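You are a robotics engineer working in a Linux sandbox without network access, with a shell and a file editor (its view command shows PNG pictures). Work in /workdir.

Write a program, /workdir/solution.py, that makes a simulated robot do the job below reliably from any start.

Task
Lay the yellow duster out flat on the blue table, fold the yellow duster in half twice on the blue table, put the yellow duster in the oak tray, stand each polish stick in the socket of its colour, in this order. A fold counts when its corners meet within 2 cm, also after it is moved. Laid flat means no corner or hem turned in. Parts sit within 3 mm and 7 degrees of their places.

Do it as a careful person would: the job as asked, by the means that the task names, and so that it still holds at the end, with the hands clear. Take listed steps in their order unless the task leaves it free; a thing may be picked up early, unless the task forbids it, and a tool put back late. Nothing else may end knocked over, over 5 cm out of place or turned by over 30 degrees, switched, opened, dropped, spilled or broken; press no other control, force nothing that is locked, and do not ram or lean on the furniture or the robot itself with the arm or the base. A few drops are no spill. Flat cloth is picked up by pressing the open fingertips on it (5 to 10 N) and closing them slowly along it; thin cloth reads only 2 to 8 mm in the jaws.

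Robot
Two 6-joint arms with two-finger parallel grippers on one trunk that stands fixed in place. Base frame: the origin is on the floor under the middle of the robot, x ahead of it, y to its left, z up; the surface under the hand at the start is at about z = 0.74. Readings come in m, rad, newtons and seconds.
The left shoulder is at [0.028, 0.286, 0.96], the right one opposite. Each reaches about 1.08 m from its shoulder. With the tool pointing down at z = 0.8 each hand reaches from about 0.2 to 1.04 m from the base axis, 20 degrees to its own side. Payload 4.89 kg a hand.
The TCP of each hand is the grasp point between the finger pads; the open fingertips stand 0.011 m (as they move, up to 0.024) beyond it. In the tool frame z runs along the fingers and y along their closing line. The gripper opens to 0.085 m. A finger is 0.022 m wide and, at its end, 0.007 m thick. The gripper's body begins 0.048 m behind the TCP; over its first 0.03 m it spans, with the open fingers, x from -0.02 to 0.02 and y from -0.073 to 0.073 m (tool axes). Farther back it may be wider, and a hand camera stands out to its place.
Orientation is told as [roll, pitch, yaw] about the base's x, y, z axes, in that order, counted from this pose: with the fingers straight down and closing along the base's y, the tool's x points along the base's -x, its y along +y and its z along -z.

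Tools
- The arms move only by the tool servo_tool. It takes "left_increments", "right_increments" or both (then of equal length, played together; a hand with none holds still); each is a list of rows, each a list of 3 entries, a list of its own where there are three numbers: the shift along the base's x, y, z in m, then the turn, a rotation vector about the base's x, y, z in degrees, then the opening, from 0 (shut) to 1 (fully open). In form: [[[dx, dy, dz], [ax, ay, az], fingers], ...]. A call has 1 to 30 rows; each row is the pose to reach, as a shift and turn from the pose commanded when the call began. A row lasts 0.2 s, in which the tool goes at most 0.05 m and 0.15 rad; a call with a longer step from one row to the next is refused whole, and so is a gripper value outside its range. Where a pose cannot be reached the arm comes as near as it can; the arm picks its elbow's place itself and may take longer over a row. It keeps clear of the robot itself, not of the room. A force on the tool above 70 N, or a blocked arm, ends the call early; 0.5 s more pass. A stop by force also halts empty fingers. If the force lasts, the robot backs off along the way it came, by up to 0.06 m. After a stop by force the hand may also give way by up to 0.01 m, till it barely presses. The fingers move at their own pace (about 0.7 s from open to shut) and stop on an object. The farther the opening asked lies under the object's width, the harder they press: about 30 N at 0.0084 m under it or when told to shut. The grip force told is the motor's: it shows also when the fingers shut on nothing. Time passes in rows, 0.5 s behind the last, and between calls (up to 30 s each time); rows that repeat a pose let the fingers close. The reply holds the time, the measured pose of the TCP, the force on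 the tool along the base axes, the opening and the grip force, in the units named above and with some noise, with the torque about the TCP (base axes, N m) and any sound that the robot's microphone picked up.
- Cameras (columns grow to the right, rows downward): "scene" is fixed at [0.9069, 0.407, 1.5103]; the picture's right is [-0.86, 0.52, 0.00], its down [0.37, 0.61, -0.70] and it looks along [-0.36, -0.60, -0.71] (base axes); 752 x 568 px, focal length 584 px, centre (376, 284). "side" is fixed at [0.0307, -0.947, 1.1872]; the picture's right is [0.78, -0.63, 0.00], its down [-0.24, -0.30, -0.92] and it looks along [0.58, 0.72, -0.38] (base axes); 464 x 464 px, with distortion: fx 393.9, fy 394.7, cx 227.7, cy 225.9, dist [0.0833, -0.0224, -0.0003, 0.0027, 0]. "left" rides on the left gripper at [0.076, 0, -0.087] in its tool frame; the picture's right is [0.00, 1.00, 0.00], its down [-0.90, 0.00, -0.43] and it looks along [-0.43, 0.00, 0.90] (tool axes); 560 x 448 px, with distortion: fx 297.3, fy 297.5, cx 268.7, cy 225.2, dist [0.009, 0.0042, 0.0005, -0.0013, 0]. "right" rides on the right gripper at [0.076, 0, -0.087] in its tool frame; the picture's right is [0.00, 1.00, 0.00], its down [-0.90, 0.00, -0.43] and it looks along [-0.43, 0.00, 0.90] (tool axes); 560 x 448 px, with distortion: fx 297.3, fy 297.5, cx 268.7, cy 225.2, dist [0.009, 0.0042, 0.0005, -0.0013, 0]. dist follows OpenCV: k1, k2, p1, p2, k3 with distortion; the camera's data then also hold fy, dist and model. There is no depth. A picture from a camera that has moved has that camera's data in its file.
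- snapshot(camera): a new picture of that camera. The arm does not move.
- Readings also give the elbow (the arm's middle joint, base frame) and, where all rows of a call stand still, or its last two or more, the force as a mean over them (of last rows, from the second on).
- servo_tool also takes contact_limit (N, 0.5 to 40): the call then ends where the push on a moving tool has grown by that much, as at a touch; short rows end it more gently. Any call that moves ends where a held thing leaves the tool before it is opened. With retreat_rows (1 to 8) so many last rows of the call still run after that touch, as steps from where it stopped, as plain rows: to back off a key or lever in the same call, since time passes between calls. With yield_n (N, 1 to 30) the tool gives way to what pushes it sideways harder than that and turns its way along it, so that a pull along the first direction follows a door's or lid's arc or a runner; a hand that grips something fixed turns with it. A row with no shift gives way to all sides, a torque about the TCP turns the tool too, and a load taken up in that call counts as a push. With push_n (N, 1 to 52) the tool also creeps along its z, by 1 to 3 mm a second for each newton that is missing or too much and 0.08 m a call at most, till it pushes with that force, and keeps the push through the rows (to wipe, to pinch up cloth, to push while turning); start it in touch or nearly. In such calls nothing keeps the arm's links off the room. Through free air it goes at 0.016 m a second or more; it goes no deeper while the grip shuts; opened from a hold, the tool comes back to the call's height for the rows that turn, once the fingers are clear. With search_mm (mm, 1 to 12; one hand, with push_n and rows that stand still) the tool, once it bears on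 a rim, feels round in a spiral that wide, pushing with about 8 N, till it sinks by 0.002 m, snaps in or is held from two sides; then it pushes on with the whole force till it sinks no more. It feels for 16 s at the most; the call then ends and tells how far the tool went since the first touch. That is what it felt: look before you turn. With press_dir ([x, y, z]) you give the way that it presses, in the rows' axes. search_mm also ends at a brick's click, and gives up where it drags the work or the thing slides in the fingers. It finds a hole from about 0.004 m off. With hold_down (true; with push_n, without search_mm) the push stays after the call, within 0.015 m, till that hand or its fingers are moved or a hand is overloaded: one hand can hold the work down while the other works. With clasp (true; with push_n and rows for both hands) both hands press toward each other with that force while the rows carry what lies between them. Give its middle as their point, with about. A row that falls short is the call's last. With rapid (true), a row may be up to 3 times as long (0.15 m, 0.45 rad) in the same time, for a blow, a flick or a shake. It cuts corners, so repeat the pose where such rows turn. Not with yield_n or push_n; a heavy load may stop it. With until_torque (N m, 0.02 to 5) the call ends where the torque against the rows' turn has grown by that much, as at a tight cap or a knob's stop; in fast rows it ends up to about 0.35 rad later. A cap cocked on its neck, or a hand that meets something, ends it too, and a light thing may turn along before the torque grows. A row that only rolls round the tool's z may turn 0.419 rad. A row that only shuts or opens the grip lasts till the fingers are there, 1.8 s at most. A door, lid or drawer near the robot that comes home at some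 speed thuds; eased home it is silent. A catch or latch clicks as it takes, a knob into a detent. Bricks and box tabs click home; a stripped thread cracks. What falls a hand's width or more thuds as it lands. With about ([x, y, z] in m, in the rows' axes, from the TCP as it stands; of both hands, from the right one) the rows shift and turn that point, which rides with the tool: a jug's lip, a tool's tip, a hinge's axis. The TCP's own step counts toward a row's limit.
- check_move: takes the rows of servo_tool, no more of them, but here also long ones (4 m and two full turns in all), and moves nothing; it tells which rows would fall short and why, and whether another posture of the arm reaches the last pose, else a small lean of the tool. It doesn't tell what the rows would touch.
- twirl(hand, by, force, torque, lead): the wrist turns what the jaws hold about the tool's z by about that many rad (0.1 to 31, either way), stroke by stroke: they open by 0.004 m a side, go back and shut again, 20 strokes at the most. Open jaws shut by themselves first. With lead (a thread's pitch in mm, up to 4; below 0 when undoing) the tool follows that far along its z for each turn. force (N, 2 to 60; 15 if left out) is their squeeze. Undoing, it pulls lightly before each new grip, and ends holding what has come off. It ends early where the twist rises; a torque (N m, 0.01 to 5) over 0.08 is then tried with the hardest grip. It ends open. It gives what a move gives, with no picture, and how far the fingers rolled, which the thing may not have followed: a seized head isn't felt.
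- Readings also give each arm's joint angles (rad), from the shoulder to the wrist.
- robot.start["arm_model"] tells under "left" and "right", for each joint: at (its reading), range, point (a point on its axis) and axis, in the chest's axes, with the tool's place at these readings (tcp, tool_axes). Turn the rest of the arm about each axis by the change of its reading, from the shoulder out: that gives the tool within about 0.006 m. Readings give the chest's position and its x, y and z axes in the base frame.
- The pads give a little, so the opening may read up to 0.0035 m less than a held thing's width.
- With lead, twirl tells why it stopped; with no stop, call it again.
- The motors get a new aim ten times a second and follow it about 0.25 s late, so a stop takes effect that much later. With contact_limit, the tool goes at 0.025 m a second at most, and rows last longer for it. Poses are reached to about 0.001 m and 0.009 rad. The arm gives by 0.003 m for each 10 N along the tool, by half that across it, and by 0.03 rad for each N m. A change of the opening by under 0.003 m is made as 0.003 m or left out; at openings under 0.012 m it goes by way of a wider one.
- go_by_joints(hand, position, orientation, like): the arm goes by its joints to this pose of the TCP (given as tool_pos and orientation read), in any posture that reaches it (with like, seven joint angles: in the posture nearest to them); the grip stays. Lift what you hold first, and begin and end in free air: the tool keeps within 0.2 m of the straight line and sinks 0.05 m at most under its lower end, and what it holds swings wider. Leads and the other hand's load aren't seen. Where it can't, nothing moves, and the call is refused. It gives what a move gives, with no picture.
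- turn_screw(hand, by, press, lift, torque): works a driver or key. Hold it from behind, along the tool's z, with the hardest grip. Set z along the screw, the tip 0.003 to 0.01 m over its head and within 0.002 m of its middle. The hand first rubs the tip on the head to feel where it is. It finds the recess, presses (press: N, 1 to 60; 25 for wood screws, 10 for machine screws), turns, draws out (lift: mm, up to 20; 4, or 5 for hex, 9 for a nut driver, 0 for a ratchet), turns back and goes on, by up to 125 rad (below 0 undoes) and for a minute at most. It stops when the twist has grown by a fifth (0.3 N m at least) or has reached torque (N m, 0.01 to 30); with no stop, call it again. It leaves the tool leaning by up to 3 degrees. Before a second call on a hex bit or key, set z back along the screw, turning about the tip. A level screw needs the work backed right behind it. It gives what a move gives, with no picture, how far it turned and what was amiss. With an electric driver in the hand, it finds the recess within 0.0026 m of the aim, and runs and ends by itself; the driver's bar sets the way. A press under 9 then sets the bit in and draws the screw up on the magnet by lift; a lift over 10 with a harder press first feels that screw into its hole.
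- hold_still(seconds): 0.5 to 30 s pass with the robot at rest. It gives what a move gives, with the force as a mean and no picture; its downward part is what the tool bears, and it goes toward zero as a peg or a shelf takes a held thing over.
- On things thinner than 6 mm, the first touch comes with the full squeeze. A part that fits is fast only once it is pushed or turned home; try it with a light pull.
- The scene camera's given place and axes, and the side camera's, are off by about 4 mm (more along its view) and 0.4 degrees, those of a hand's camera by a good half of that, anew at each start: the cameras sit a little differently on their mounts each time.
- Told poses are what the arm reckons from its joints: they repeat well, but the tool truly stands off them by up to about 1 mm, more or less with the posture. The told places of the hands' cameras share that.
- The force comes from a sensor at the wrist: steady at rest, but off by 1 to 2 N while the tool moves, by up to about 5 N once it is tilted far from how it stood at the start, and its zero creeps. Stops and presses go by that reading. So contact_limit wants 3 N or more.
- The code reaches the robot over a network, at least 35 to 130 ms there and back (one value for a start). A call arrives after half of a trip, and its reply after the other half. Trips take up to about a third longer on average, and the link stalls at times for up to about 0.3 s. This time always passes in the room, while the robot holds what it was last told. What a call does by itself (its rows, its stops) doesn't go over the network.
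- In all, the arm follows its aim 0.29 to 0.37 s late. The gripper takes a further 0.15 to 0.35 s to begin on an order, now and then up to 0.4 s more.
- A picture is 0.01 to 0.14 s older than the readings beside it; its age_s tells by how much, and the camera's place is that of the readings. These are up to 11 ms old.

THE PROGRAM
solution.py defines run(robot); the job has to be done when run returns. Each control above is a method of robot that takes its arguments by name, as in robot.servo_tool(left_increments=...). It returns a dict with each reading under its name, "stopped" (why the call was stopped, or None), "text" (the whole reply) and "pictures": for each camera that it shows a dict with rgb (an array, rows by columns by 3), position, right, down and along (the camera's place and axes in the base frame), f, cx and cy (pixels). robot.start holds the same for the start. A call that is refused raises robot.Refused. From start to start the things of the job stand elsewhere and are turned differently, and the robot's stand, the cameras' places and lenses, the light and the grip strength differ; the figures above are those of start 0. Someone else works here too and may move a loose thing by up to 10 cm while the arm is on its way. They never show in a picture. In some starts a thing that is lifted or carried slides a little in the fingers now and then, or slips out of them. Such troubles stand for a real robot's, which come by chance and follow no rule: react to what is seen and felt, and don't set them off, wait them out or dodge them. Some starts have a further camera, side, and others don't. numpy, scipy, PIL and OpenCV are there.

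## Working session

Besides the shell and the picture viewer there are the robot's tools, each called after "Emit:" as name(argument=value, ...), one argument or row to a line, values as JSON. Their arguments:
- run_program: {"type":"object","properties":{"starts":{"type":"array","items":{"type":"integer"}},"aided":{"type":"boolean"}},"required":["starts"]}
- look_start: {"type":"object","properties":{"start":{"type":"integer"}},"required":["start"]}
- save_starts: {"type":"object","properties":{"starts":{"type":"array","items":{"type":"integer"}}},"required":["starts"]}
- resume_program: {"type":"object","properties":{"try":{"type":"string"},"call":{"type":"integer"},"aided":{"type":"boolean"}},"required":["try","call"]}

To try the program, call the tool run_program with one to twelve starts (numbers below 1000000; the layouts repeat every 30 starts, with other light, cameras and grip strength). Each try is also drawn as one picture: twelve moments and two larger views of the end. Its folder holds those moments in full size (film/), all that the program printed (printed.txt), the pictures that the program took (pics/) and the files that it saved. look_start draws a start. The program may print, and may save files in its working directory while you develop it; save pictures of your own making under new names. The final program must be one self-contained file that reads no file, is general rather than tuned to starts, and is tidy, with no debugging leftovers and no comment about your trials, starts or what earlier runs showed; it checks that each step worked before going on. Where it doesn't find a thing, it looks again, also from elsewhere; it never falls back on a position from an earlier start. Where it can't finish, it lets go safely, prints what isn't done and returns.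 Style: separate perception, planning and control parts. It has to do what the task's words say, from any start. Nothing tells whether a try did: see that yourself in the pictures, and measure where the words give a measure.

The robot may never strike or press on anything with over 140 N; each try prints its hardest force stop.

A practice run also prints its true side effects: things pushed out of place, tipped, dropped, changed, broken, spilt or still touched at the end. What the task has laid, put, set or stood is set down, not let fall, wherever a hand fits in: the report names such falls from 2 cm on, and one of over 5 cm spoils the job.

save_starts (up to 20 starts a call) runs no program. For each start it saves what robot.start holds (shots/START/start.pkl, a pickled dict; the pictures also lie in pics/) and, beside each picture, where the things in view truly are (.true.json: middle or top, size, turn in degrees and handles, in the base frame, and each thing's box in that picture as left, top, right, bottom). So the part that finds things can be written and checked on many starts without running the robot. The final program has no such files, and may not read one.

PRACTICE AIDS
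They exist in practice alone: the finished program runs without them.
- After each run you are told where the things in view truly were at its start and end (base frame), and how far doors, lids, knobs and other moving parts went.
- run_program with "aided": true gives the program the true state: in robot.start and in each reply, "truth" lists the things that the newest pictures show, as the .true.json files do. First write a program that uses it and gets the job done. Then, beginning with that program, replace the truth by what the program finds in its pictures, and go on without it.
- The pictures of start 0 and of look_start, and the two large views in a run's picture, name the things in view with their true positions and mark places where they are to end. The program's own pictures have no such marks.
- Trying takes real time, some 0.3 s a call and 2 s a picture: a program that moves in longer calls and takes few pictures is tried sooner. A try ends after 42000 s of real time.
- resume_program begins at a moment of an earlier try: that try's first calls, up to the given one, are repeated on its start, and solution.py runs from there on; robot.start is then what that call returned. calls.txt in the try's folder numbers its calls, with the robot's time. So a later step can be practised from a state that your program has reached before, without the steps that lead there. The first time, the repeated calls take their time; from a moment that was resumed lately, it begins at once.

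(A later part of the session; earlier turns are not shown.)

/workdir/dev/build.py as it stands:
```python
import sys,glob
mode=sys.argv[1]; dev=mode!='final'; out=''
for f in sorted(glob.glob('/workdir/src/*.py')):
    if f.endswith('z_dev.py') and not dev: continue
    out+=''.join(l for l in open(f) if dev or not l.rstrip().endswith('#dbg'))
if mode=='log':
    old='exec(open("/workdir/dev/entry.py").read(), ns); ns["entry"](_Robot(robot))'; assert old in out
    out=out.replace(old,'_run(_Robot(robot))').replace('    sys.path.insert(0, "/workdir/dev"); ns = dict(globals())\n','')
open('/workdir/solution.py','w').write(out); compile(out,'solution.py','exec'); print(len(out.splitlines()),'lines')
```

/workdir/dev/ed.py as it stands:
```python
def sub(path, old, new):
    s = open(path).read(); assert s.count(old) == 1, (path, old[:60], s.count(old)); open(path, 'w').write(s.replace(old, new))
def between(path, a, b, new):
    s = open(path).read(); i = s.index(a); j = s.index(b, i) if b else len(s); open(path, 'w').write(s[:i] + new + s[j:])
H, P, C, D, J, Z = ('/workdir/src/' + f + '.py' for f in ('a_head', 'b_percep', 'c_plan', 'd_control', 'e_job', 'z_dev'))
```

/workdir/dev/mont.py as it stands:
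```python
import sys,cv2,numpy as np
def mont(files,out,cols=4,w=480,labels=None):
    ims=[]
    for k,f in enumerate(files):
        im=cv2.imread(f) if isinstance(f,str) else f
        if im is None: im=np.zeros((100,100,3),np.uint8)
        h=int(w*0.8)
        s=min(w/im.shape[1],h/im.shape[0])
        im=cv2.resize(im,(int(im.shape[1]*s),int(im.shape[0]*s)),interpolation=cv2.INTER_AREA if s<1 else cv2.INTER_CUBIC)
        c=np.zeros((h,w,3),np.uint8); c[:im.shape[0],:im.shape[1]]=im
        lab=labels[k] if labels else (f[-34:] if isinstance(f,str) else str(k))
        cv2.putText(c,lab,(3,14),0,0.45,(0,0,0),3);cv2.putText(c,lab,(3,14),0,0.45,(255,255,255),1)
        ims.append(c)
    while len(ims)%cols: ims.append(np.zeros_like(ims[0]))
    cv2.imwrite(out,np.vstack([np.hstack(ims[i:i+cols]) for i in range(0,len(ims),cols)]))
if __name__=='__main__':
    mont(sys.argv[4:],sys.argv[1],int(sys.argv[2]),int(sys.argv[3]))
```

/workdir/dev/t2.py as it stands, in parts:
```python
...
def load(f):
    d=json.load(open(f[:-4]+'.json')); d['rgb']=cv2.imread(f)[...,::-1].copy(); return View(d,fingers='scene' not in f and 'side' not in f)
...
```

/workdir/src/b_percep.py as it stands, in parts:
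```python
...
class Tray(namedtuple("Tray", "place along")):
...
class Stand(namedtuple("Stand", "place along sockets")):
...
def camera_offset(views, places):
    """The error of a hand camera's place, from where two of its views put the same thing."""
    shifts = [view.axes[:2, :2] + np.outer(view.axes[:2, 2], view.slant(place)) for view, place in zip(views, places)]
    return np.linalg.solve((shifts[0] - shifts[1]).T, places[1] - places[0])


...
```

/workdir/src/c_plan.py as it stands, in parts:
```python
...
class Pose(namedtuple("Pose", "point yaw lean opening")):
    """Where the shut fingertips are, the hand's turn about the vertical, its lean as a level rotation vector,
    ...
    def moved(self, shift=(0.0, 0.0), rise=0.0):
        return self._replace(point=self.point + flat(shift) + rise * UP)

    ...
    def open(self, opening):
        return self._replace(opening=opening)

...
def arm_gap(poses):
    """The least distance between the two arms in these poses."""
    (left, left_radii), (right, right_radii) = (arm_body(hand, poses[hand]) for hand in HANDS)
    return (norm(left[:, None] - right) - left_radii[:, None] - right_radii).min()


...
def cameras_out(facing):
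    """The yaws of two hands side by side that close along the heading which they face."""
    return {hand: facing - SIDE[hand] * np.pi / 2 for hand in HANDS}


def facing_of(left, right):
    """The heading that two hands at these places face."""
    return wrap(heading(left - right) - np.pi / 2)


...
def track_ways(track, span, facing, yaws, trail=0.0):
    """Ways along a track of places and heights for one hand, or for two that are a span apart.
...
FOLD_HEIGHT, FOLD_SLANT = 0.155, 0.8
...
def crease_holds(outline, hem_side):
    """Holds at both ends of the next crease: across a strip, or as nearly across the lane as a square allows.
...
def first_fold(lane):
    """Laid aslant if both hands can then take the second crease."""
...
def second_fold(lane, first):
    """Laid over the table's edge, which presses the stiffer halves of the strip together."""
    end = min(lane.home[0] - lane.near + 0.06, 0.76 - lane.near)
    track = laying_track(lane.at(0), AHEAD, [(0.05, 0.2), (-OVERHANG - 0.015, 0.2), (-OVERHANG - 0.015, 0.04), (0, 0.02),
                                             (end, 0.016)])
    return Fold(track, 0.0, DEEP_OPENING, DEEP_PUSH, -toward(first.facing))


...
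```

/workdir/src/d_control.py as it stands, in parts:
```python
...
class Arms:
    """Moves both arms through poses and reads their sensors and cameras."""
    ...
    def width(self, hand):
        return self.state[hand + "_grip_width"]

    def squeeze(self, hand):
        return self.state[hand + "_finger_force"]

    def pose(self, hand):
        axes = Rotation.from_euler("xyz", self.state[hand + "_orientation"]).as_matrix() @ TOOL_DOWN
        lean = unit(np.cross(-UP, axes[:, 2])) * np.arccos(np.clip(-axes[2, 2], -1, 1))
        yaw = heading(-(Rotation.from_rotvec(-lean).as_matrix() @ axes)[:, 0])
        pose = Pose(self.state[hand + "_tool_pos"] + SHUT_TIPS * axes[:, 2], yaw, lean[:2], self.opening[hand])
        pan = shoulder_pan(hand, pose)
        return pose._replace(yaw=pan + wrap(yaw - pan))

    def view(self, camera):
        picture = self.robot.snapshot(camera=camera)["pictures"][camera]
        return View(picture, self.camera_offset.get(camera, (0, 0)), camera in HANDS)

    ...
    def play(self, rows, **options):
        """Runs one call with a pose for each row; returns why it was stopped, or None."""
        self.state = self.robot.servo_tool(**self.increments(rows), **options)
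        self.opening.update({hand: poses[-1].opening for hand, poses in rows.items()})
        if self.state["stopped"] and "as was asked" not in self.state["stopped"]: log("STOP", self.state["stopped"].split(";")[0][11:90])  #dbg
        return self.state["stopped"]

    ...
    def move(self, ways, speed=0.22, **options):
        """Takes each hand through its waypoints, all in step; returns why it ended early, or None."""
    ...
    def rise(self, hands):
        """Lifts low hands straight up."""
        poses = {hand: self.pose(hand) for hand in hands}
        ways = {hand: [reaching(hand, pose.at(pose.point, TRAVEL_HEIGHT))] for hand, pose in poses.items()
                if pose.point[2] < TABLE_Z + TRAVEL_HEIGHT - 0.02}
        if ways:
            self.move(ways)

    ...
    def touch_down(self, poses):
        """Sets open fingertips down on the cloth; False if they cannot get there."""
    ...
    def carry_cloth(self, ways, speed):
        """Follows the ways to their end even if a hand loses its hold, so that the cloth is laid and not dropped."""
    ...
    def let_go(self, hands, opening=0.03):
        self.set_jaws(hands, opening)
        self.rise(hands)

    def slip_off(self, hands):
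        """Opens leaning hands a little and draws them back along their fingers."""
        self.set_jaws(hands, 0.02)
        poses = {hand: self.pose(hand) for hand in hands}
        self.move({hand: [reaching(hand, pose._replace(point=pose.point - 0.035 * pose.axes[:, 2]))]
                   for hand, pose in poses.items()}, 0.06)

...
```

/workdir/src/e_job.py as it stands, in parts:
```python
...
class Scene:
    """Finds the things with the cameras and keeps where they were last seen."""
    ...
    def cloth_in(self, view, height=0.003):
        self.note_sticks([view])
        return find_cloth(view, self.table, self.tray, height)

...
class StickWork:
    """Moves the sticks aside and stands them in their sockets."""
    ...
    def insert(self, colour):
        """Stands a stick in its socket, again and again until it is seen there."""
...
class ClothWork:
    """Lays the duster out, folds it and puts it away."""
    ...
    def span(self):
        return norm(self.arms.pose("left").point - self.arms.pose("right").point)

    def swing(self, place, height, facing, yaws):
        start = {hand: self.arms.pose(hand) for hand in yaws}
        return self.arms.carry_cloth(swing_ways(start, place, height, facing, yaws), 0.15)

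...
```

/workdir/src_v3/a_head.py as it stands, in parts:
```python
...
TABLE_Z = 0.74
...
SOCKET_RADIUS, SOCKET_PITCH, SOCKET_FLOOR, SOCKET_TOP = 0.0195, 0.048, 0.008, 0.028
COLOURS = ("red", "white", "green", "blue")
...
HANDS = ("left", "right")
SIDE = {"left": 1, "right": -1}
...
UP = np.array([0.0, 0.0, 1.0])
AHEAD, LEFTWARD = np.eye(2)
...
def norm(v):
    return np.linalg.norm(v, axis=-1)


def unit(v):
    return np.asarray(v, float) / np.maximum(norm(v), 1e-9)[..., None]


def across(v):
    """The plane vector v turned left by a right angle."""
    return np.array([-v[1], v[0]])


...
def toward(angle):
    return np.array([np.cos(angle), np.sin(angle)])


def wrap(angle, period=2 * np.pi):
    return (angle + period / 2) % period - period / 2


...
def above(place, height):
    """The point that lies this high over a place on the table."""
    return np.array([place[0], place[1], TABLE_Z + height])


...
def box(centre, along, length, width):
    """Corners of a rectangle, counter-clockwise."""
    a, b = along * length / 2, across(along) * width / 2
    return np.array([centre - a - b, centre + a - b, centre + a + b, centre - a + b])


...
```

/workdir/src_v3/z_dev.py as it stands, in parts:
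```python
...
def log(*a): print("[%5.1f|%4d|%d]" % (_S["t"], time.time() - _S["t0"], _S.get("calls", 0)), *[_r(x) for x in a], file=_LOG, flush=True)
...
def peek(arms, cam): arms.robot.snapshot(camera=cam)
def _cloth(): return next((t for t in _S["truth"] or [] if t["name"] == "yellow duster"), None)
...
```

```bash
cd /workdir && cat > dev/entry.py <<'EOF'
def entry(robot):
    exec(open('/workdir/dev/xp.py').read(), globals())
    q = open('/workdir/dev/queue.txt').read().strip().split('\n')
    open('/workdir/dev/queue.txt', 'w').write('\n'.join(q[1:]))
    log("EXP", q[0]); setup(robot); exec(q[0], globals())
EOF
cat > dev/xp.py <<'EOF'
import glob
mm = lambda X: np.int32(np.round(np.array(X) * 1e3)).tolist()
def setup(robot):
    global arms, scene, cw, sticks
    arms = Arms(robot); n = int(os.getcwd().split('start')[1].split('_')[0]) % 30; T = {}
    for f in glob.glob('/workdir/shots/%d/pics/*.true.json' % n):
        for t in json.load(open(f))['things']: T[t['name']] = t
    scene = Scene.__new__(Scene); scene.arms = arms; scene.sticks = {}; tb = np.array(T['blue table']['top'][:2])
    scene.table = box(tb, AHEAD, .68, 1.21); scene.tray = Tray(np.array(T['duster tray']['top'][:2]), toward(wrap(np.radians(T['duster tray']['yaw']), np.pi / 2)))
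    sp = np.array(T['polish stick stand']['centre'][:2]) if 'polish stick stand' in T else tb - (.01, .29)
    scene.stand = Stand(sp, LEFTWARD, {c: sp + LEFTWARD * (k - 1.5) * SOCKET_PITCH for k, c in enumerate(COLOURS)})
    scene.note_sticks = lambda views: None
    sticks = StickWork(arms, scene); cw = ClothWork(arms, scene, sticks)
def truth(cam='scene'):
    for c in (cam, 'left', 'right', 'scene'):
        peek(arms, c)
        if _cloth(): return np.array(_cloth()['own_corners']) - TABLE_Z * UP, _cloth()['top_z'] - TABLE_Z
    return np.zeros((4, 3)), 0
def layers(A, f):
    """corner indices: near top, near bottom, far bottom, far top"""
    order = np.argsort(A[:, :2] @ f); near, far = order[:2], order[2:]
    return [i for i in near if i in TOP] + [i for i in near if i not in TOP] + [i for i in far if i not in TOP] + [i for i in far if i in TOP]
def report(tag, L, u=AHEAD, cam='scene'):
    B, top = truth(cam); X = B[L] - B[L[1:3]].mean(0)
    log(tag, 'x', mm(X[:, :2] @ u), 'y', mm(X[:, :2] @ across(u)), 'z', mm(B[L, 2]), 'top', mm(top), 'g%d' % (norm(B[:, None] - B).max() * 1e3))
    return B
def gather(tag, A, L, f):
    B, top = truth(); d = (B - A)[L][:, :2] @ f * np.array([1, 1, -1, -1])
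    log(tag, 'gather', mm(d), 'top', mm(top), 'w', [round(arms.width(h) * 1e3, 1) for h in HANDS], 'sq', [arms.squeeze(h) for h in HANDS], 'fz', [arms.state[h + '_ft_force'][2] for h in HANDS])
def strip(offset=(0.001175, -0.001016)):
    global A, L, F, O
    arms.camera_offset['left'] = np.array(offset); A, _ = truth('left')
    O = scene.cloth = scene.cloth_in(arms.view('left')); F = toward(-FOLD_SLANT + 0.0); L = layers(A, F)
def holds2(insets):
    holds = crease_holds(O, np.zeros(2)); line = unit(holds['left'].place - holds['right'].place)
    return {h: holds[h]._replace(place=holds[h].place - SIDE[h] * line * (insets[k] - 0.016)) for k, h in enumerate(HANDS)}
def poses2(holds, opening, leans):
    lies = facing_of(holds['left'].place, holds['right'].place); line = across(toward(lies))
    return {h: Pose(above(holds[h].place, 0), cameras_out(lies)[h], across(line * SIDE[h]) * leans[k], opening) for k, h in enumerate(HANDS)}
def staged(opening=.06, push=10, insets=(.016, .021), leans=(.17, .17)):
    holds = holds2(insets); poses = poses2(holds, opening, leans); log('gap', arm_gap(poses)); arms.touch_down(poses)
    arms.play({h: [arms.pose(h)] * 8 for h in HANDS}, push_n=push); gather('press', A, L, F)
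    for w in list(np.arange(opening - .012, .011, -.012)) + [0]:
        arms.play({h: [arms.pose(h).open(x) for x in ((w + .006, w, w) if w else (0, 0))] for h in HANDS}, push_n=push); gather('w%d' % (w * 1e3), A, L, F); peek(arms, 'right')
    arms.move({h: [arms.pose(h).moved(rise=.03)] for h in HANDS}); gather('lift', A, L, F); peek(arms, 'right'); peek(arms, 'left')
EOF
python3 - <<'EOF'
import json,glob,numpy as np
for n in (26,27):
    d=json.load(open(glob.glob('/workdir/runs/036_start26/p%03d*.json'%n)[0])); print([t['own_corners'] for t in d['truth'] if 'own_corners' in t])
EOF
grep -n "def log_cloth" -B2 src/z_dev.py | head -3; python3 dev/build.py dev
```

```text
[[[0.822, -0.121, 0.744], [0.529, -0.119, 0.741], [0.527, 0.174, 0.742], [0.823, 0.169, 0.75]]]
[[[0.711, -0.121, 0.741], [0.706, -0.119, 0.743], [0.495, 0.086, 0.745], [0.497, 0.085, 0.741]]]
16-def peek(arms, cam): arms.robot.snapshot(camera=cam)
17-def _cloth(): return next((t for t in _S["truth"] or [] if t["name"] == "yellow duster"), None)
18:def log_cloth(o):
1857 lines
```

```bash
cd /workdir && cat > dev/queue.txt <<'EOF'
TOP={1,2}; strip(); staged()
TOP={1,2}; strip(); staged(opening=.046, insets=(.025,.028), leans=(.3,0))
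EOF
```

```text
(no output)
```

Emit:
resume_program(
  try="036_start26",
  call=142,
  aided=true,
)

```text
start 26: the program ran to its end; ended at 351 s after 26 calls; force stops 0; side effects: duster is still touched; picture: runs/037_start26/film.png
truly, at the start (base frame, m): yellow duster middle [0.529, 0.141, 0.762], its own corners [[0.578, 0.195, 0.741], [0.581, 0.065, 0.741], [0.497, 0.146, 0.799], [0.495, 0.211, 0.741]], 28% lying open; blue table top [0.748, -0.155, 0.74], turned -90.0 degrees; duster tray top [0.561, -0.339, 0.745], turned -97.0 degrees; red polish stick middle [0.69, -0.042, 0.77], turned -3.0 degrees; white polish stick middle [0.805, 0.134, 0.77], turned 132.0 degrees; green polish stick middle [0.972, -0.088, 0.77], turned 178.0 degrees; blue polish stick middle [0.76, 0.004, 0.77], turned 15.0 degrees; oak tray middle [0.561, -0.339, 0.754], turned -97.0 degrees
truly, at the end (base frame, m): yellow duster middle [0.647, 0.029, 0.751], its own corners [[0.697, -0.1, 0.741], [0.692, -0.097, 0.744], [0.516, 0.025, 0.743], [0.507, 0.06, 0.741]], 44% lying open; blue table top [0.748, -0.155, 0.74], turned -90.0 degrees; duster tray top [0.561, -0.339, 0.745], turned -97.0 degrees; red polish stick middle [0.941, -0.305, 0.77], turned -3.0 degrees; white polish stick middle [0.518, 0.335, 0.77], turned 132.0 degrees; green polish stick middle [0.601, -0.525, 0.77], turned 178.0 degrees; blue polish stick middle [0.859, -0.305, 0.77], turned 15.0 degrees; oak tray middle [0.561, -0.339, 0.754], turned -97.0 degrees
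```

Emit:
resume_program(
  try="036_start26",
  call=142,
  aided=true,
)

```text
start 26: the program ran to its end; ended at 346 s after 20 calls; force stops 0; side effects: duster is still touched; picture: runs/038_start26/film.png
truly, at the start (base frame, m): yellow duster middle [0.529, 0.141, 0.762], its own corners [[0.578, 0.195, 0.741], [0.581, 0.065, 0.741], [0.497, 0.146, 0.799], [0.495, 0.211, 0.741]], 28% lying open; blue table top [0.748, -0.155, 0.74], turned -90.0 degrees; duster tray top [0.561, -0.339, 0.745], turned -97.0 degrees; red polish stick middle [0.69, -0.042, 0.77], turned -3.0 degrees; white polish stick middle [0.805, 0.134, 0.77], turned 132.0 degrees; green polish stick middle [0.972, -0.088, 0.77], turned 178.0 degrees; blue polish stick middle [0.76, 0.004, 0.77], turned 15.0 degrees; oak tray middle [0.561, -0.339, 0.754], turned -97.0 degrees
truly, at the end (base frame, m): yellow duster middle [0.651, 0.033, 0.748], its own corners [[0.713, -0.104, 0.741], [0.692, -0.095, 0.743], [0.511, 0.07, 0.745], [0.51, 0.076, 0.741]], 45% lying open; blue table top [0.748, -0.155, 0.74], turned -90.0 degrees; duster tray top [0.561, -0.339, 0.745], turned -97.0 degrees; red polish stick middle [0.941, -0.305, 0.77], turned -3.0 degrees; white polish stick middle [0.518, 0.335, 0.77], turned 132.0 degrees; green polish stick middle [0.601, -0.525, 0.77], turned 178.0 degrees; blue polish stick middle [0.859, -0.305, 0.77], turned 15.0 degrees; oak tray middle [0.561, -0.339, 0.754], turned -97.0 degrees
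```

```bash
cd /workdir; for d in runs/03[78]_*; do cut -c1-200 $d/log.txt; done
```

```text
[  0.0|1132|0] EXP TOP={1,2}; strip(); staged()
[  0.0|1132|0] [0.408, 0.02, 0.45]
[  0.0|1134|2] gap 0.062
[333.0|1162|6] press gather [0, 0, 1, 0] top 7 w [61.2, 61.2] sq [3.0, 2.6] fz [11.0, 8.9]
[335.5|1186|8] w48 gather [6, 6, 7, 8] top 15 w [48.4, 48.1] sq [1.9, 3.8] fz [9.3, 11.1]
[337.7|1208|11] w36 gather [14, 13, 15, 16] top 22 w [36.0, 35.7] sq [2.4, 1.1] fz [11.6, 10.8]
[344.4|1281|14] w24 gather [20, 20, 21, 22] top 24 w [23.2, 23.2] sq [2.4, 0.1] fz [11.1, 10.4]
[347.4|1314|17] w12 gather [45, 18, 21, 23] top 29 w [11.6, 11.9] sq [2.0, 0.0] fz [12.0, 11.2]
[349.7|1343|20] w0 gather [50, 18, 21, 22] top 31 w [1.7, 4.9] sq [35.7, 24.5] fz [11.4, 9.5]
[350.9|1357|23] lift gather [58, 25, 25, 26] top 52 w [1.7, 4.9] sq [35.7, 24.3] fz [0.6, -0.7]
[350.9|1360|25] END
[  0.0|   0|0] EXP TOP={1,2}; strip(); staged(opening=.046, insets=(.025,.028), leans=(.3,0))
[  0.0|   0|0] [0.408, 0.02, 0.45]
[  0.0|   2|2] gap 0.041
[333.6|  35|6] press gather [0, 0, 1, 0] top 7 w [46.4, 46.7] sq [0.8, 1.5] fz [11.2, 10.5]
[335.4|  48|8] w34 gather [8, 7, 8, 8] top 15 w [33.6, 33.6] sq [2.2, 3.6] fz [10.6, 11.5]
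[337.8|  67|11] w22 gather [11, 9, 9, 12] top 21 w [22.0, 22.0] sq [0.4, 3.8] fz [12.1, 10.5]
[343.9| 130|14] w0 gather [17, 13, 9, 26] top 23 w [5.5, 3.2] sq [21.5, 4.8] fz [10.9, 10.2]
[345.6| 149|17] lift gather [23, 16, 11, 27] top 47 w [3.5, 2.3] sq [36.1, 35.7] fz [-0.2, -0.6]
[345.6| 152|19] END
```

```bash
cd /workdir && ls runs/037_start26/*.png | xargs -n1 basename | tr '\n' ' '; python3 - <<'EOF'
import sys,glob,cv2; sys.path.insert(0,'dev')
from mont import mont
ims=[];lab=[]
for f in sorted(glob.glob('runs/037_start26/p*_right.png'))+sorted(glob.glob('runs/037_start26/p*_left.png'))[-1:]+sorted(glob.glob('runs/038_start26/p*_right.png'))+sorted(glob.glob('runs/038_start26/p*_left.png'))[-1:]:
    im=cv2.imread(f); ims.append(im[130:410,100:450]); lab.append(f[5:])
mont(ims,'v/a.jpg',4,420,lab)
EOF
```

```text
film.png p001_left.png p002_left.png p003_scene.png p004_scene.png p005_right.png p006_scene.png p007_right.png p008_scene.png p009_right.png p010_scene.png p011_right.png p012_scene.png p013_right.png p014_scene.png p015_right.png p016_left.png 
```

View /workdir/v/a.jpg

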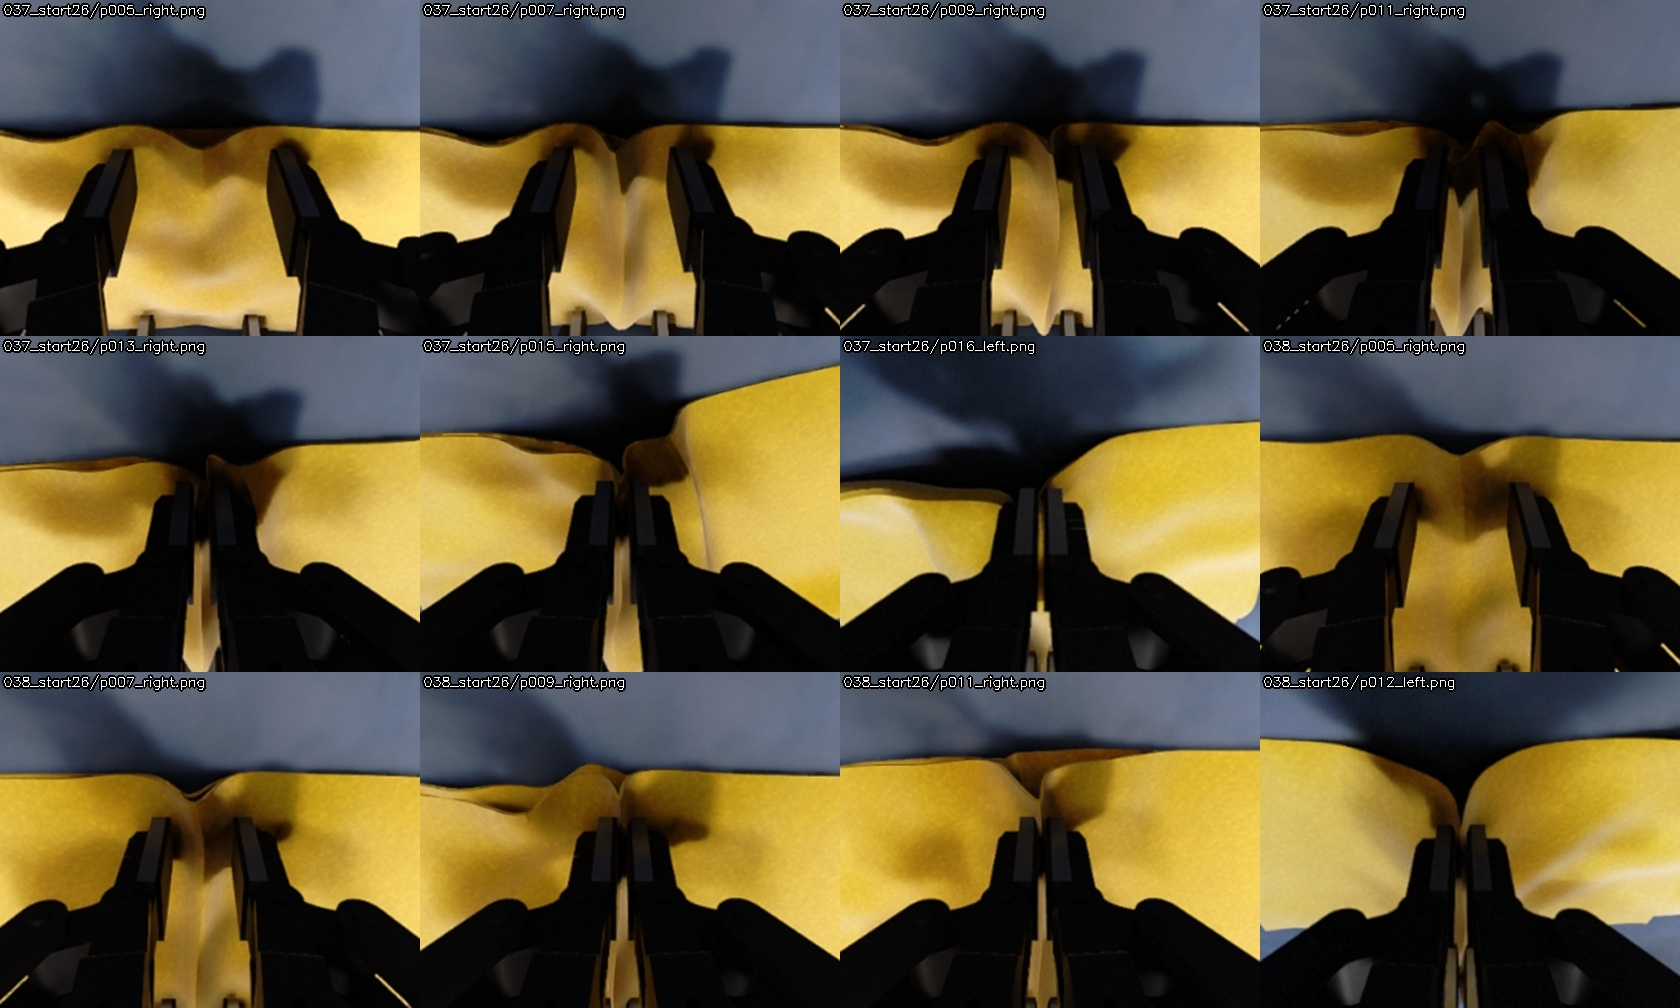

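```bash
cd /workdir && cat >> dev/xp.py <<'EOF'
def pinch2(hands, opening, push, gath, extra, step=.006):
    start = {h: arms.pose(h) for h in hands}; until = opening - 2 * gath
    ws = [opening] * 7 + list(np.linspace(opening, until, int(2 * gath / step) + 1)[1:]) + [until]
    arms.play({h: [start[h].open(w) for w in ws] for h in hands}, push_n=push)
    if VERB: gather('gath', A, L, F)
    up = {h: arms.pose(h).moved(rise=push * .0003 + extra) for h in hands}
    arms.play({h: [up[h].open(w) for w in [until] * 2 + list(np.arange(until - .006, .0135, -.006)) + [0, 0, 0]] for h in hands})
    if VERB: gather('shut', A, L, F); log('h', [mm(arms.pose(h).point[2] - TABLE_Z) for h in hands])
VERB = True
def lay2(trail=.6, release='slip', end_h=.016):
    fold = second_fold(cw.lane, first_fold(cw.lane)); span, yaws = cw.span(), cameras_out(0)
    track = fold.track[:-1] + [(fold.track[-1][0], end_h)]
    cw.swing(*track[0], 0, yaws); B, _ = truth(); log('hang z', mm(B[L, 2] - B[L[1:3], 2].mean()), 'w', [round(arms.width(h) * 1e3, 1) for h in HANDS])
    arms.carry_cloth(track_ways(track, span, 0, yaws, trail), 0.08); report('held', L)
    if release == 'slip': arms.slip_off(HANDS); arms.rise(HANDS)
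    else: arms.let_go(HANDS)
    report('free', L)
def fold2(opening=.06, push=10, gath=.018, extra=.002, insets=(.016, .021), leans=(.1, .1), lay=True, **kw):
    holds = holds2(insets); poses = poses2(holds, opening, leans); arms.touch_down(poses)
    pinch2(HANDS, opening, push, gath, extra); peek(arms, 'right'); peek(arms, 'left')
    if lay: lay2(**kw)
    else: arms.move({h: [arms.pose(h).moved(rise=.04)] for h in HANDS}); gather('lift', A, L, F)
EOF
cat > dev/queue.txt <<'EOF'
TOP={1,2}; strip(); fold2(.06, 10, .018, .002)
TOP={1,2}; strip(); fold2(.072, 6, .02, .002, lay=False)
TOP={1,2}; strip(); fold2(.06, 4, .018, .002, lay=False)
EOF
cat > dev/last.sh <<'EOF'
#!/bin/bash
for d in $(ls -d runs/* | tail -n $1); do echo "# ${d:5:3}"; grep -v "\] \[0\.\|END" $d/log.txt | sed 's/^\[[^]]*\] //; s/, / /g' | cut -c1-170; done; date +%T
EOF
chmod +x dev/last.sh
```

```text
(no output)
```

Emit:
resume_program(
  try="036_start26",
  call=142,
  aided=true,
)

```text
start 26: the program ran to its end; ended at 357 s after 20 calls; force stops 0; side effects: none; picture: runs/039_start26/film.png
truly, at the start (base frame, m): yellow duster middle [0.529, 0.141, 0.762], its own corners [[0.578, 0.195, 0.741], [0.581, 0.065, 0.741], [0.497, 0.146, 0.799], [0.495, 0.211, 0.741]], 28% lying open; blue table top [0.748, -0.155, 0.74], turned -90.0 degrees; duster tray top [0.561, -0.339, 0.745], turned -97.0 degrees; red polish stick middle [0.69, -0.042, 0.77], turned -3.0 degrees; white polish stick middle [0.805, 0.134, 0.77], turned 132.0 degrees; green polish stick middle [0.972, -0.088, 0.77], turned 178.0 degrees; blue polish stick middle [0.76, 0.004, 0.77], turned 15.0 degrees; oak tray middle [0.561, -0.339, 0.754], turned -97.0 degrees
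truly, at the end (base frame, m): yellow duster middle [0.625, 0.029, 0.746], its own corners [[0.523, 0.017, 0.741], [0.569, -0.051, 0.741], [0.563, -0.054, 0.742], [0.521, 0.019, 0.743]], 30% lying open; blue table top [0.748, -0.155, 0.74], turned -90.0 degrees; duster tray top [0.561, -0.339, 0.745], turned -97.0 degrees; red polish stick middle [0.941, -0.305, 0.77], turned -3.0 degrees; white polish stick middle [0.518, 0.335, 0.77], turned 132.0 degrees; green polish stick middle [0.601, -0.525, 0.77], turned 178.0 degrees; blue polish stick middle [0.859, -0.305, 0.77], turned 15.0 degrees; oak tray middle [0.561, -0.339, 0.754], turned -97.0 degrees; polish stick stand middle [0.738, -0.445, 0.754], turned -90.0 degrees
```

Emit:
resume_program(
  try="036_start26",
  call=142,
  aided=true,
)

```text
start 26: the program ran to its end; ended at 355 s after 13 calls; force stops 0; side effects: duster is still touched; picture: runs/040_start26/film.png
truly, at the start (base frame, m): yellow duster middle [0.529, 0.141, 0.762], its own corners [[0.578, 0.195, 0.741], [0.581, 0.065, 0.741], [0.497, 0.146, 0.799], [0.495, 0.211, 0.741]], 28% lying open; blue table top [0.748, -0.155, 0.74], turned -90.0 degrees; duster tray top [0.561, -0.339, 0.745], turned -97.0 degrees; red polish stick middle [0.69, -0.042, 0.77], turned -3.0 degrees; white polish stick middle [0.805, 0.134, 0.77], turned 132.0 degrees; green polish stick middle [0.972, -0.088, 0.77], turned 178.0 degrees; blue polish stick middle [0.76, 0.004, 0.77], turned 15.0 degrees; oak tray middle [0.561, -0.339, 0.754], turned -97.0 degrees
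truly, at the end (base frame, m): yellow duster middle [0.656, 0.032, 0.76], its own corners [[0.71, -0.084, 0.741], [0.696, -0.079, 0.743], [0.532, 0.047, 0.745], [0.532, 0.048, 0.741]], 37% lying open; blue table top [0.748, -0.155, 0.74], turned -90.0 degrees; duster tray top [0.561, -0.339, 0.745], turned -97.0 degrees; red polish stick middle [0.941, -0.305, 0.77], turned -3.0 degrees; white polish stick middle [0.518, 0.335, 0.77], turned 132.0 degrees; green polish stick middle [0.601, -0.525, 0.77], turned 178.0 degrees; blue polish stick middle [0.859, -0.305, 0.77], turned 15.0 degrees; oak tray middle [0.561, -0.339, 0.754], turned -97.0 degrees
```

Emit:
resume_program(
  try="036_start26",
  call=142,
  aided=true,
)

```text
start 26: the program ran to its end; ended at 348 s after 13 calls; force stops 0; side effects: duster is still touched; picture: runs/041_start26/film.png
truly, at the start (base frame, m): yellow duster middle [0.529, 0.141, 0.762], its own corners [[0.578, 0.195, 0.741], [0.581, 0.065, 0.741], [0.497, 0.146, 0.799], [0.495, 0.211, 0.741]], 28% lying open; blue table top [0.748, -0.155, 0.74], turned -90.0 degrees; duster tray top [0.561, -0.339, 0.745], turned -97.0 degrees; red polish stick middle [0.69, -0.042, 0.77], turned -3.0 degrees; white polish stick middle [0.805, 0.134, 0.77], turned 132.0 degrees; green polish stick middle [0.972, -0.088, 0.77], turned 178.0 degrees; blue polish stick middle [0.76, 0.004, 0.77], turned 15.0 degrees; oak tray middle [0.561, -0.339, 0.754], turned -97.0 degrees
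truly, at the end (base frame, m): yellow duster middle [0.65, 0.032, 0.754], its own corners [[0.697, -0.1, 0.741], [0.684, -0.094, 0.743], [0.517, 0.06, 0.745], [0.516, 0.076, 0.741]], 43% lying open; blue table top [0.748, -0.155, 0.74], turned -90.0 degrees; duster tray top [0.561, -0.339, 0.745], turned -97.0 degrees; red polish stick middle [0.941, -0.305, 0.77], turned -3.0 degrees; white polish stick middle [0.518, 0.335, 0.77], turned 132.0 degrees; green polish stick middle [0.601, -0.525, 0.77], turned 178.0 degrees; blue polish stick middle [0.859, -0.305, 0.77], turned 15.0 degrees; oak tray middle [0.561, -0.339, 0.754], turned -97.0 degrees
```

```bash
cd /workdir && dev/last.sh 3
```

```text
# 039
EXP TOP={1,2}; strip(); fold2(.06 10 .018 .002)
STOP row 10 (right hand): the held thing left the tool
gath gather [8 6 9 9] top 18 w [37.1 45.5] sq [1.2 0.1] fz [3.7 1.2]
shut gather [20 5 9 16] top 25 w [3.2 2.3] sq [36.1 36.3] fz [2.9 -0.2]
h [5 6]
hang z [36 -1 1 44] w [2.9 2.3]
held x [40 -2 1 46] y [-71 1 -1 -69] z [2 3 1 1] top 32 g84
free x [41 -1 1 47] y [-72 1 -1 -69] z [2 3 1 1] top 28 g84
# 040
EXP TOP={1,2}; strip(); fold2(.072 6 .02 .002 lay=False)
STOP row 12 (right hand): the held thing left the tool
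gath gather [17 16 14 14] top 20 w [37.7 45.5] sq [0.5 0.1] fz [1.2 -0.2]
shut gather [35 33 15 18] top 24 w [8.1 7.2] sq [31.0 30.9] fz [0.5 -0.5]
h [5 6]
lift gather [54 51 27 36] top 63 w [8.1 7.2] sq [31.5 31.5] fz [0.1 0.1]
# 041
EXP TOP={1,2}; strip(); fold2(.06 4 .018 .002 lay=False)
gath gather [19 10 11 16] top 23 w [23.2 23.2] sq [1.3 1.2] fz [3.8 5.1]
shut gather [24 9 11 19] top 24 w [6.1 2.3] sq [10.5 35.8] fz [0.3 0.1]
h [4 4]
lift gather [34 20 25 32] top 63 w [6.1 2.3] sq [9.5 36.1] fz [0.6 -0.2]
15:59:01
```

```bash
cd /workdir && python3 - <<'EOF'
import sys; sys.path.insert(0,'dev')
from ed import *
sub('dev/xp.py',"""    ws = [opening] * 7 + list(np.linspace(opening, until, int(2 * gath / step) + 1)[1:]) + [until]
    arms.play({h: [start[h].open(w) for w in ws] for h in hands}, push_n=push)
""","""    for k in range(3):
        n = int((max(min(arms.width(h), opening) for h in hands) - until) / step) + 2
        ws = {h: [min(arms.width(h), opening)] * 7 + list(np.linspace(min(arms.width(h), opening), until, n)[1:]) + [until] for h in hands}
        if not arms.play({h: [arms.pose(h).open(w) for w in ws[h]] for h in hands}, push_n=push): break
""")
EOF
cat > dev/queue.txt <<'EOF'
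TOP={1,2}; strip(); fold2(.06, 10, .018, .001, leans=(.17,.17), lay=False)
TOP={1,2}; strip(); fold2(.06, 16, .018, .001, leans=(.17,.17), lay=False)
TOP={1,2}; strip(); fold2(.072, 10, .02, .001, leans=(.17,.17), lay=False)
EOF
```

```text
(no output)
```

Emit:
resume_program(
  try="036_start26",
  call=142,
  aided=true,
)

```text
start 26: the program ran to its end; ended at 345 s after 13 calls; force stops 0; side effects: duster is still touched; picture: runs/042_start26/film.png
truly, at the start (base frame, m): yellow duster middle [0.529, 0.141, 0.762], its own corners [[0.578, 0.195, 0.741], [0.581, 0.065, 0.741], [0.497, 0.146, 0.799], [0.495, 0.211, 0.741]], 28% lying open; blue table top [0.748, -0.155, 0.74], turned -90.0 degrees; duster tray top [0.561, -0.339, 0.745], turned -97.0 degrees; red polish stick middle [0.69, -0.042, 0.77], turned -3.0 degrees; white polish stick middle [0.805, 0.134, 0.77], turned 132.0 degrees; green polish stick middle [0.972, -0.088, 0.77], turned 178.0 degrees; blue polish stick middle [0.76, 0.004, 0.77], turned 15.0 degrees; oak tray middle [0.561, -0.339, 0.754], turned -97.0 degrees
truly, at the end (base frame, m): yellow duster middle [0.649, 0.023, 0.755], its own corners [[0.675, -0.105, 0.741], [0.672, -0.102, 0.744], [0.525, 0.032, 0.743], [0.519, 0.062, 0.741]], 42% lying open; blue table top [0.748, -0.155, 0.74], turned -90.0 degrees; duster tray top [0.561, -0.339, 0.745], turned -97.0 degrees; red polish stick middle [0.941, -0.305, 0.77], turned -3.0 degrees; white polish stick middle [0.518, 0.335, 0.77], turned 132.0 degrees; green polish stick middle [0.601, -0.525, 0.77], turned 178.0 degrees; blue polish stick middle [0.859, -0.305, 0.77], turned 15.0 degrees; oak tray middle [0.561, -0.339,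 0.754], turned -97.0 degrees
```

Emit:
resume_program(
  try="036_start26",
  call=142,
  aided=true,
)

```text
start 26: the program ran to its end; ended at 345 s after 13 calls; force stops 0; side effects: duster is still touched; picture: runs/043_start26/film.png
truly, at the start (base frame, m): yellow duster middle [0.529, 0.141, 0.762], its own corners [[0.578, 0.195, 0.741], [0.581, 0.065, 0.741], [0.497, 0.146, 0.799], [0.495, 0.211, 0.741]], 28% lying open; blue table top [0.748, -0.155, 0.74], turned -90.0 degrees; duster tray top [0.561, -0.339, 0.745], turned -97.0 degrees; red polish stick middle [0.69, -0.042, 0.77], turned -3.0 degrees; white polish stick middle [0.805, 0.134, 0.77], turned 132.0 degrees; green polish stick middle [0.972, -0.088, 0.77], turned 178.0 degrees; blue polish stick middle [0.76, 0.004, 0.77], turned 15.0 degrees; oak tray middle [0.561, -0.339, 0.754], turned -97.0 degrees
truly, at the end (base frame, m): yellow duster middle [0.647, 0.027, 0.756], its own corners [[0.685, -0.098, 0.741], [0.68, -0.096, 0.744], [0.522, 0.027, 0.743], [0.514, 0.053, 0.741]], 41% lying open; blue table top [0.748, -0.155, 0.74], turned -90.0 degrees; duster tray top [0.561, -0.339, 0.745], turned -97.0 degrees; red polish stick middle [0.941, -0.305, 0.77], turned -3.0 degrees; white polish stick middle [0.518, 0.335, 0.77], turned 132.0 degrees; green polish stick middle [0.601, -0.525, 0.77], turned 178.0 degrees; blue polish stick middle [0.859, -0.305, 0.77], turned 15.0 degrees; oak tray middle [0.561, -0.339, 0.754], turned -97.0 degrees
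```

Emit:
resume_program(
  try="036_start26",
  call=142,
  aided=true,
)

```text
start 26: the program ran to its end; ended at 349 s after 13 calls; force stops 0; side effects: duster is still touched; picture: runs/044_start26/film.png
truly, at the start (base frame, m): yellow duster middle [0.529, 0.141, 0.762], its own corners [[0.578, 0.195, 0.741], [0.581, 0.065, 0.741], [0.497, 0.146, 0.799], [0.495, 0.211, 0.741]], 28% lying open; blue table top [0.748, -0.155, 0.74], turned -90.0 degrees; duster tray top [0.561, -0.339, 0.745], turned -97.0 degrees; red polish stick middle [0.69, -0.042, 0.77], turned -3.0 degrees; white polish stick middle [0.805, 0.134, 0.77], turned 132.0 degrees; green polish stick middle [0.972, -0.088, 0.77], turned 178.0 degrees; blue polish stick middle [0.76, 0.004, 0.77], turned 15.0 degrees; oak tray middle [0.561, -0.339, 0.754], turned -97.0 degrees
truly, at the end (base frame, m): yellow duster middle [0.653, 0.032, 0.758], its own corners [[0.698, -0.088, 0.741], [0.678, -0.083, 0.743], [0.529, 0.051, 0.745], [0.53, 0.051, 0.741]], 37% lying open; blue table top [0.748, -0.155, 0.74], turned -90.0 degrees; duster tray top [0.561, -0.339, 0.745], turned -97.0 degrees; red polish stick middle [0.941, -0.305, 0.77], turned -3.0 degrees; white polish stick middle [0.518, 0.335, 0.77], turned 132.0 degrees; green polish stick middle [0.601, -0.525, 0.77], turned 178.0 degrees; blue polish stick middle [0.859, -0.305, 0.77], turned 15.0 degrees; oak tray middle [0.561, -0.339, 0.754], turned -97.0 degrees
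```

```bash
cd /workdir && dev/last.sh 3; cat > dev/hc.py <<'EOF'
import sys,glob,cv2; sys.path.insert(0,'dev')
from mont import mont
ims=[];lab=[]
for d in sorted(glob.glob('runs/*'))[-int(sys.argv[1]):]:
    for f in sorted(glob.glob(d+'/p*_right.png'))[-1:]+sorted(glob.glob(d+'/p*_left.png'))[-1:]:
        im=cv2.imread(f); ims.append(im[130:410,100:450]); lab.append(f[5:])
mont(ims,'v/a.jpg',4,350,lab)
EOF
python3 dev/hc.py 6
```

```text
# 042
EXP TOP={1,2}; strip(); fold2(.06 10 .018 .001 leans=(.17,.17) lay=False)
gath gather [21 18 18 18] top 22 w [23.5 23.5] sq [2.0 2.2] fz [9.3 10.5]
shut gather [50 21 23 23] top 27 w [2.0 4.1] sq [7.3 36.3] fz [3.9 5.2]
h [4 5]
lift gather [60 32 37 36] top 61 w [2.0 4.1] sq [5.9 35.6] fz [0.4 -0.4]
# 043
EXP TOP={1,2}; strip(); fold2(.06 16 .018 .001 leans=(.17,.17) lay=False)
gath gather [23 18 18 18] top 24 w [23.2 24.4] sq [2.1 4.3] fz [15.1 16.6]
shut gather [48 21 26 25] top 31 w [1.7 3.5] sq [6.2 36.3] fz [6.4 7.1]
h [3 5]
lift gather [61 35 35 35] top 63 w [1.7 3.5] sq [5.6 36.2] fz [-0.1 -0.3]
# 044
EXP TOP={1,2}; strip(); fold2(.072 10 .02 .001 leans=(.17,.17) lay=False)
gath gather [22 21 18 18] top 21 w [31.9 32.5] sq [1.9 1.3] fz [10.4 10.9]
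shut gather [33 31 21 32] top 22 w [8.1 8.4] sq [33.3 11.9] fz [4.4 5.2]
h [4 4]
lift gather [49 47 33 45] top 59 w [8.1 8.1] sq [32.2 11.3] fz [0.4 -0.2]
16:15:49
```

View /workdir/v/a.jpg

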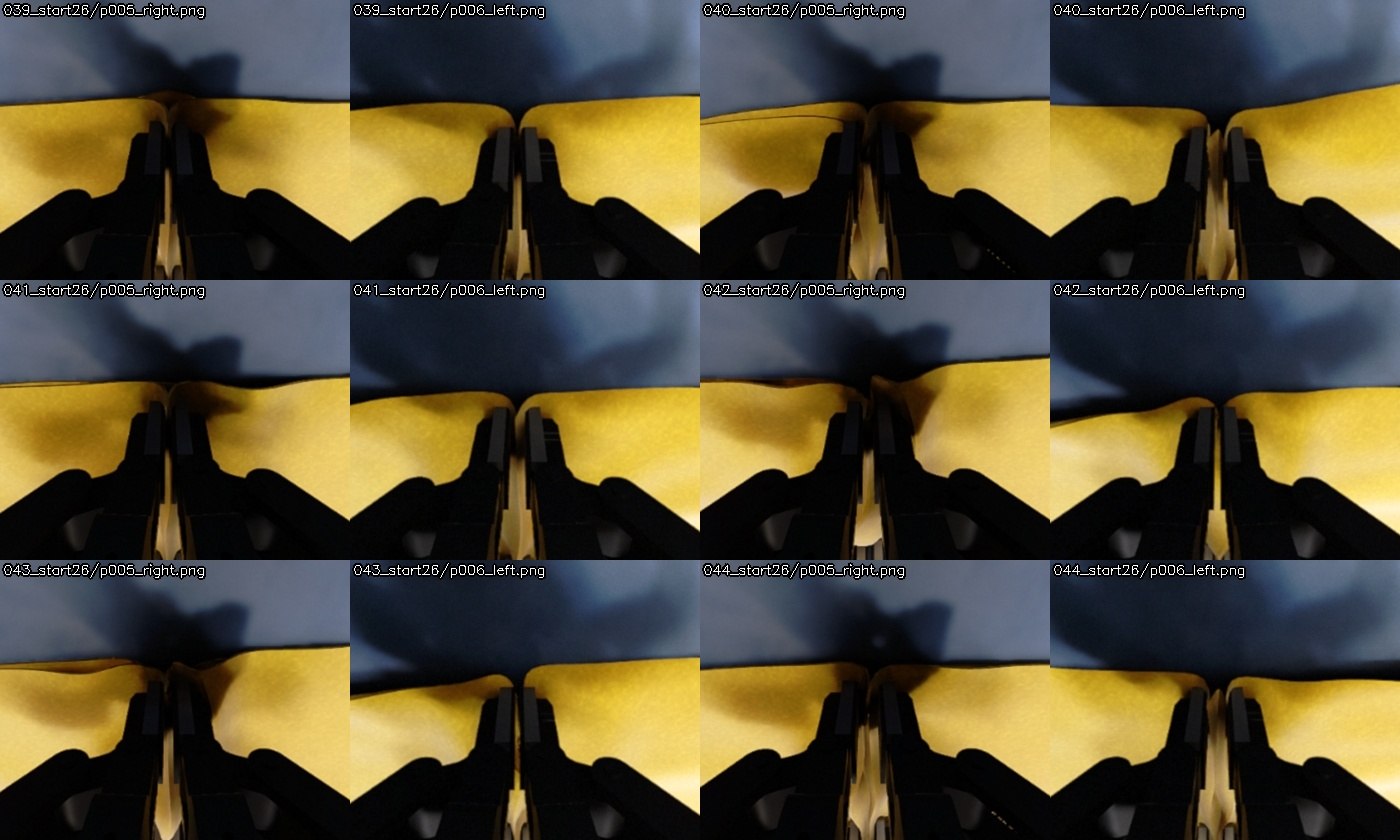

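```bash
cd /workdir && cat > dev/queue.txt <<'EOF'
TOP={1,2}; strip(); fold2(.06, 10, .017, .0045, leans=(.17,.17))
TOP={1,2}; strip(); fold2(.072, 12, .018, .0045, leans=(.1,.1), release='up')
EOF
```

```text
(no output)
```

Emit:
resume_program(
  try="036_start26",
  call=142,
  aided=true,
)

```text
start 26: the program ran to its end; ended at 372 s after 20 calls; force stops 0; side effects: none; picture: runs/045_start26/film.png
truly, at the start (base frame, m): yellow duster middle [0.529, 0.141, 0.762], its own corners [[0.578, 0.195, 0.741], [0.581, 0.065, 0.741], [0.497, 0.146, 0.799], [0.495, 0.211, 0.741]], 28% lying open; blue table top [0.748, -0.155, 0.74], turned -90.0 degrees; duster tray top [0.561, -0.339, 0.745], turned -97.0 degrees; red polish stick middle [0.69, -0.042, 0.77], turned -3.0 degrees; white polish stick middle [0.805, 0.134, 0.77], turned 132.0 degrees; green polish stick middle [0.972, -0.088, 0.77], turned 178.0 degrees; blue polish stick middle [0.76, 0.004, 0.77], turned 15.0 degrees; oak tray middle [0.561, -0.339, 0.754], turned -97.0 degrees
truly, at the end (base frame, m): yellow duster middle [0.631, 0.013, 0.745], its own corners [[0.565, -0.057, 0.743], [0.571, -0.052, 0.741], [0.565, -0.061, 0.748], [0.563, -0.058, 0.744]], 26% lying open; blue table top [0.748, -0.155, 0.74], turned -90.0 degrees; duster tray top [0.561, -0.339, 0.745], turned -97.0 degrees; red polish stick middle [0.941, -0.305, 0.77], turned -3.0 degrees; white polish stick middle [0.518, 0.335, 0.77], turned 132.0 degrees; green polish stick middle [0.601, -0.525, 0.77], turned 178.0 degrees; blue polish stick middle [0.859, -0.305, 0.77], turned 15.0 degrees; oak tray middle [0.561, -0.339, 0.754], turned -97.0 degrees; polish stick stand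 middle [0.738, -0.445, 0.754], turned -90.0 degrees
```

Emit:
resume_program(
  try="036_start26",
  call=142,
  aided=true,
)

```text
start 26: the program ran to its end; ended at 354 s after 19 calls; force stops 0; side effects: none; picture: runs/046_start26/film.png
truly, at the start (base frame, m): yellow duster middle [0.529, 0.141, 0.762], its own corners [[0.578, 0.195, 0.741], [0.581, 0.065, 0.741], [0.497, 0.146, 0.799], [0.495, 0.211, 0.741]], 28% lying open; blue table top [0.748, -0.155, 0.74], turned -90.0 degrees; duster tray top [0.561, -0.339, 0.745], turned -97.0 degrees; red polish stick middle [0.69, -0.042, 0.77], turned -3.0 degrees; white polish stick middle [0.805, 0.134, 0.77], turned 132.0 degrees; green polish stick middle [0.972, -0.088, 0.77], turned 178.0 degrees; blue polish stick middle [0.76, 0.004, 0.77], turned 15.0 degrees; oak tray middle [0.561, -0.339, 0.754], turned -97.0 degrees
truly, at the end (base frame, m): yellow duster middle [0.669, 0.035, 0.744], its own corners [[0.692, -0.108, 0.741], [0.687, -0.105, 0.743], [0.544, 0.096, 0.746], [0.541, 0.098, 0.741]], 44% lying open; blue table top [0.748, -0.155, 0.74], turned -90.0 degrees; duster tray top [0.561, -0.339, 0.745], turned -97.0 degrees; red polish stick middle [0.941, -0.305, 0.77], turned -3.0 degrees; white polish stick middle [0.518, 0.335, 0.77], turned 132.0 degrees; green polish stick middle [0.601, -0.525, 0.77], turned 178.0 degrees; blue polish stick middle [0.859, -0.305, 0.77], turned 15.0 degrees; oak tray middle [0.561, -0.339, 0.754], turned -97.0 degrees; polish stick stand middle [0.738, -0.445, 0.754], turned -90.0 degrees
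```

```bash
cd /workdir && dev/last.sh 2
```

```text
# 045
EXP TOP={1,2}; strip(); fold2(.06 10 .017 .0045 leans=(.17,.17))
gath gather [20 17 16 18] top 22 w [26.1 25.2] sq [2.1 2.6] fz [9.9 11.1]
shut gather [20 16 20 19] top 26 w [2.0 4.9] sq [4.5 35.8] fz [1.1 -0.1]
h [4 6]
hang z [4 1 -1 6] w [2.0 4.9]
held x [1 -1 1 7] y [-3 -1 1 6] z [8 4 3 1] top 34 g12
free x [1 -1 1 7] y [-3 -1 1 6] z [8 4 3 1] top 32 g12
# 046
EXP TOP={1,2}; strip(); fold2(.072 12 .018 .0045 leans=(.1,.1) release='up')
gath gather [20 19 19 18] top 22 w [35.7 35.7] sq [2.3 3.5] fz [14.0 13.9]
STOP row 3 (left hand): the held thing left the tool
shut gather [20 19 20 19] top 22 w [32.5 34.5] sq [1.6 0.5] fz [0.7 0.2]
h [2 3]
hang z [4 0 0 2] w [0.0 0.0]
held x [-82 -82 83 79] y [97 97 -97 -94] z [5 1 1 3] top 35 g254
free x [-73 -76 75 70] y [101 103 -103 -100] z [6 1 1 3] top 31 g255
16:27:10
```

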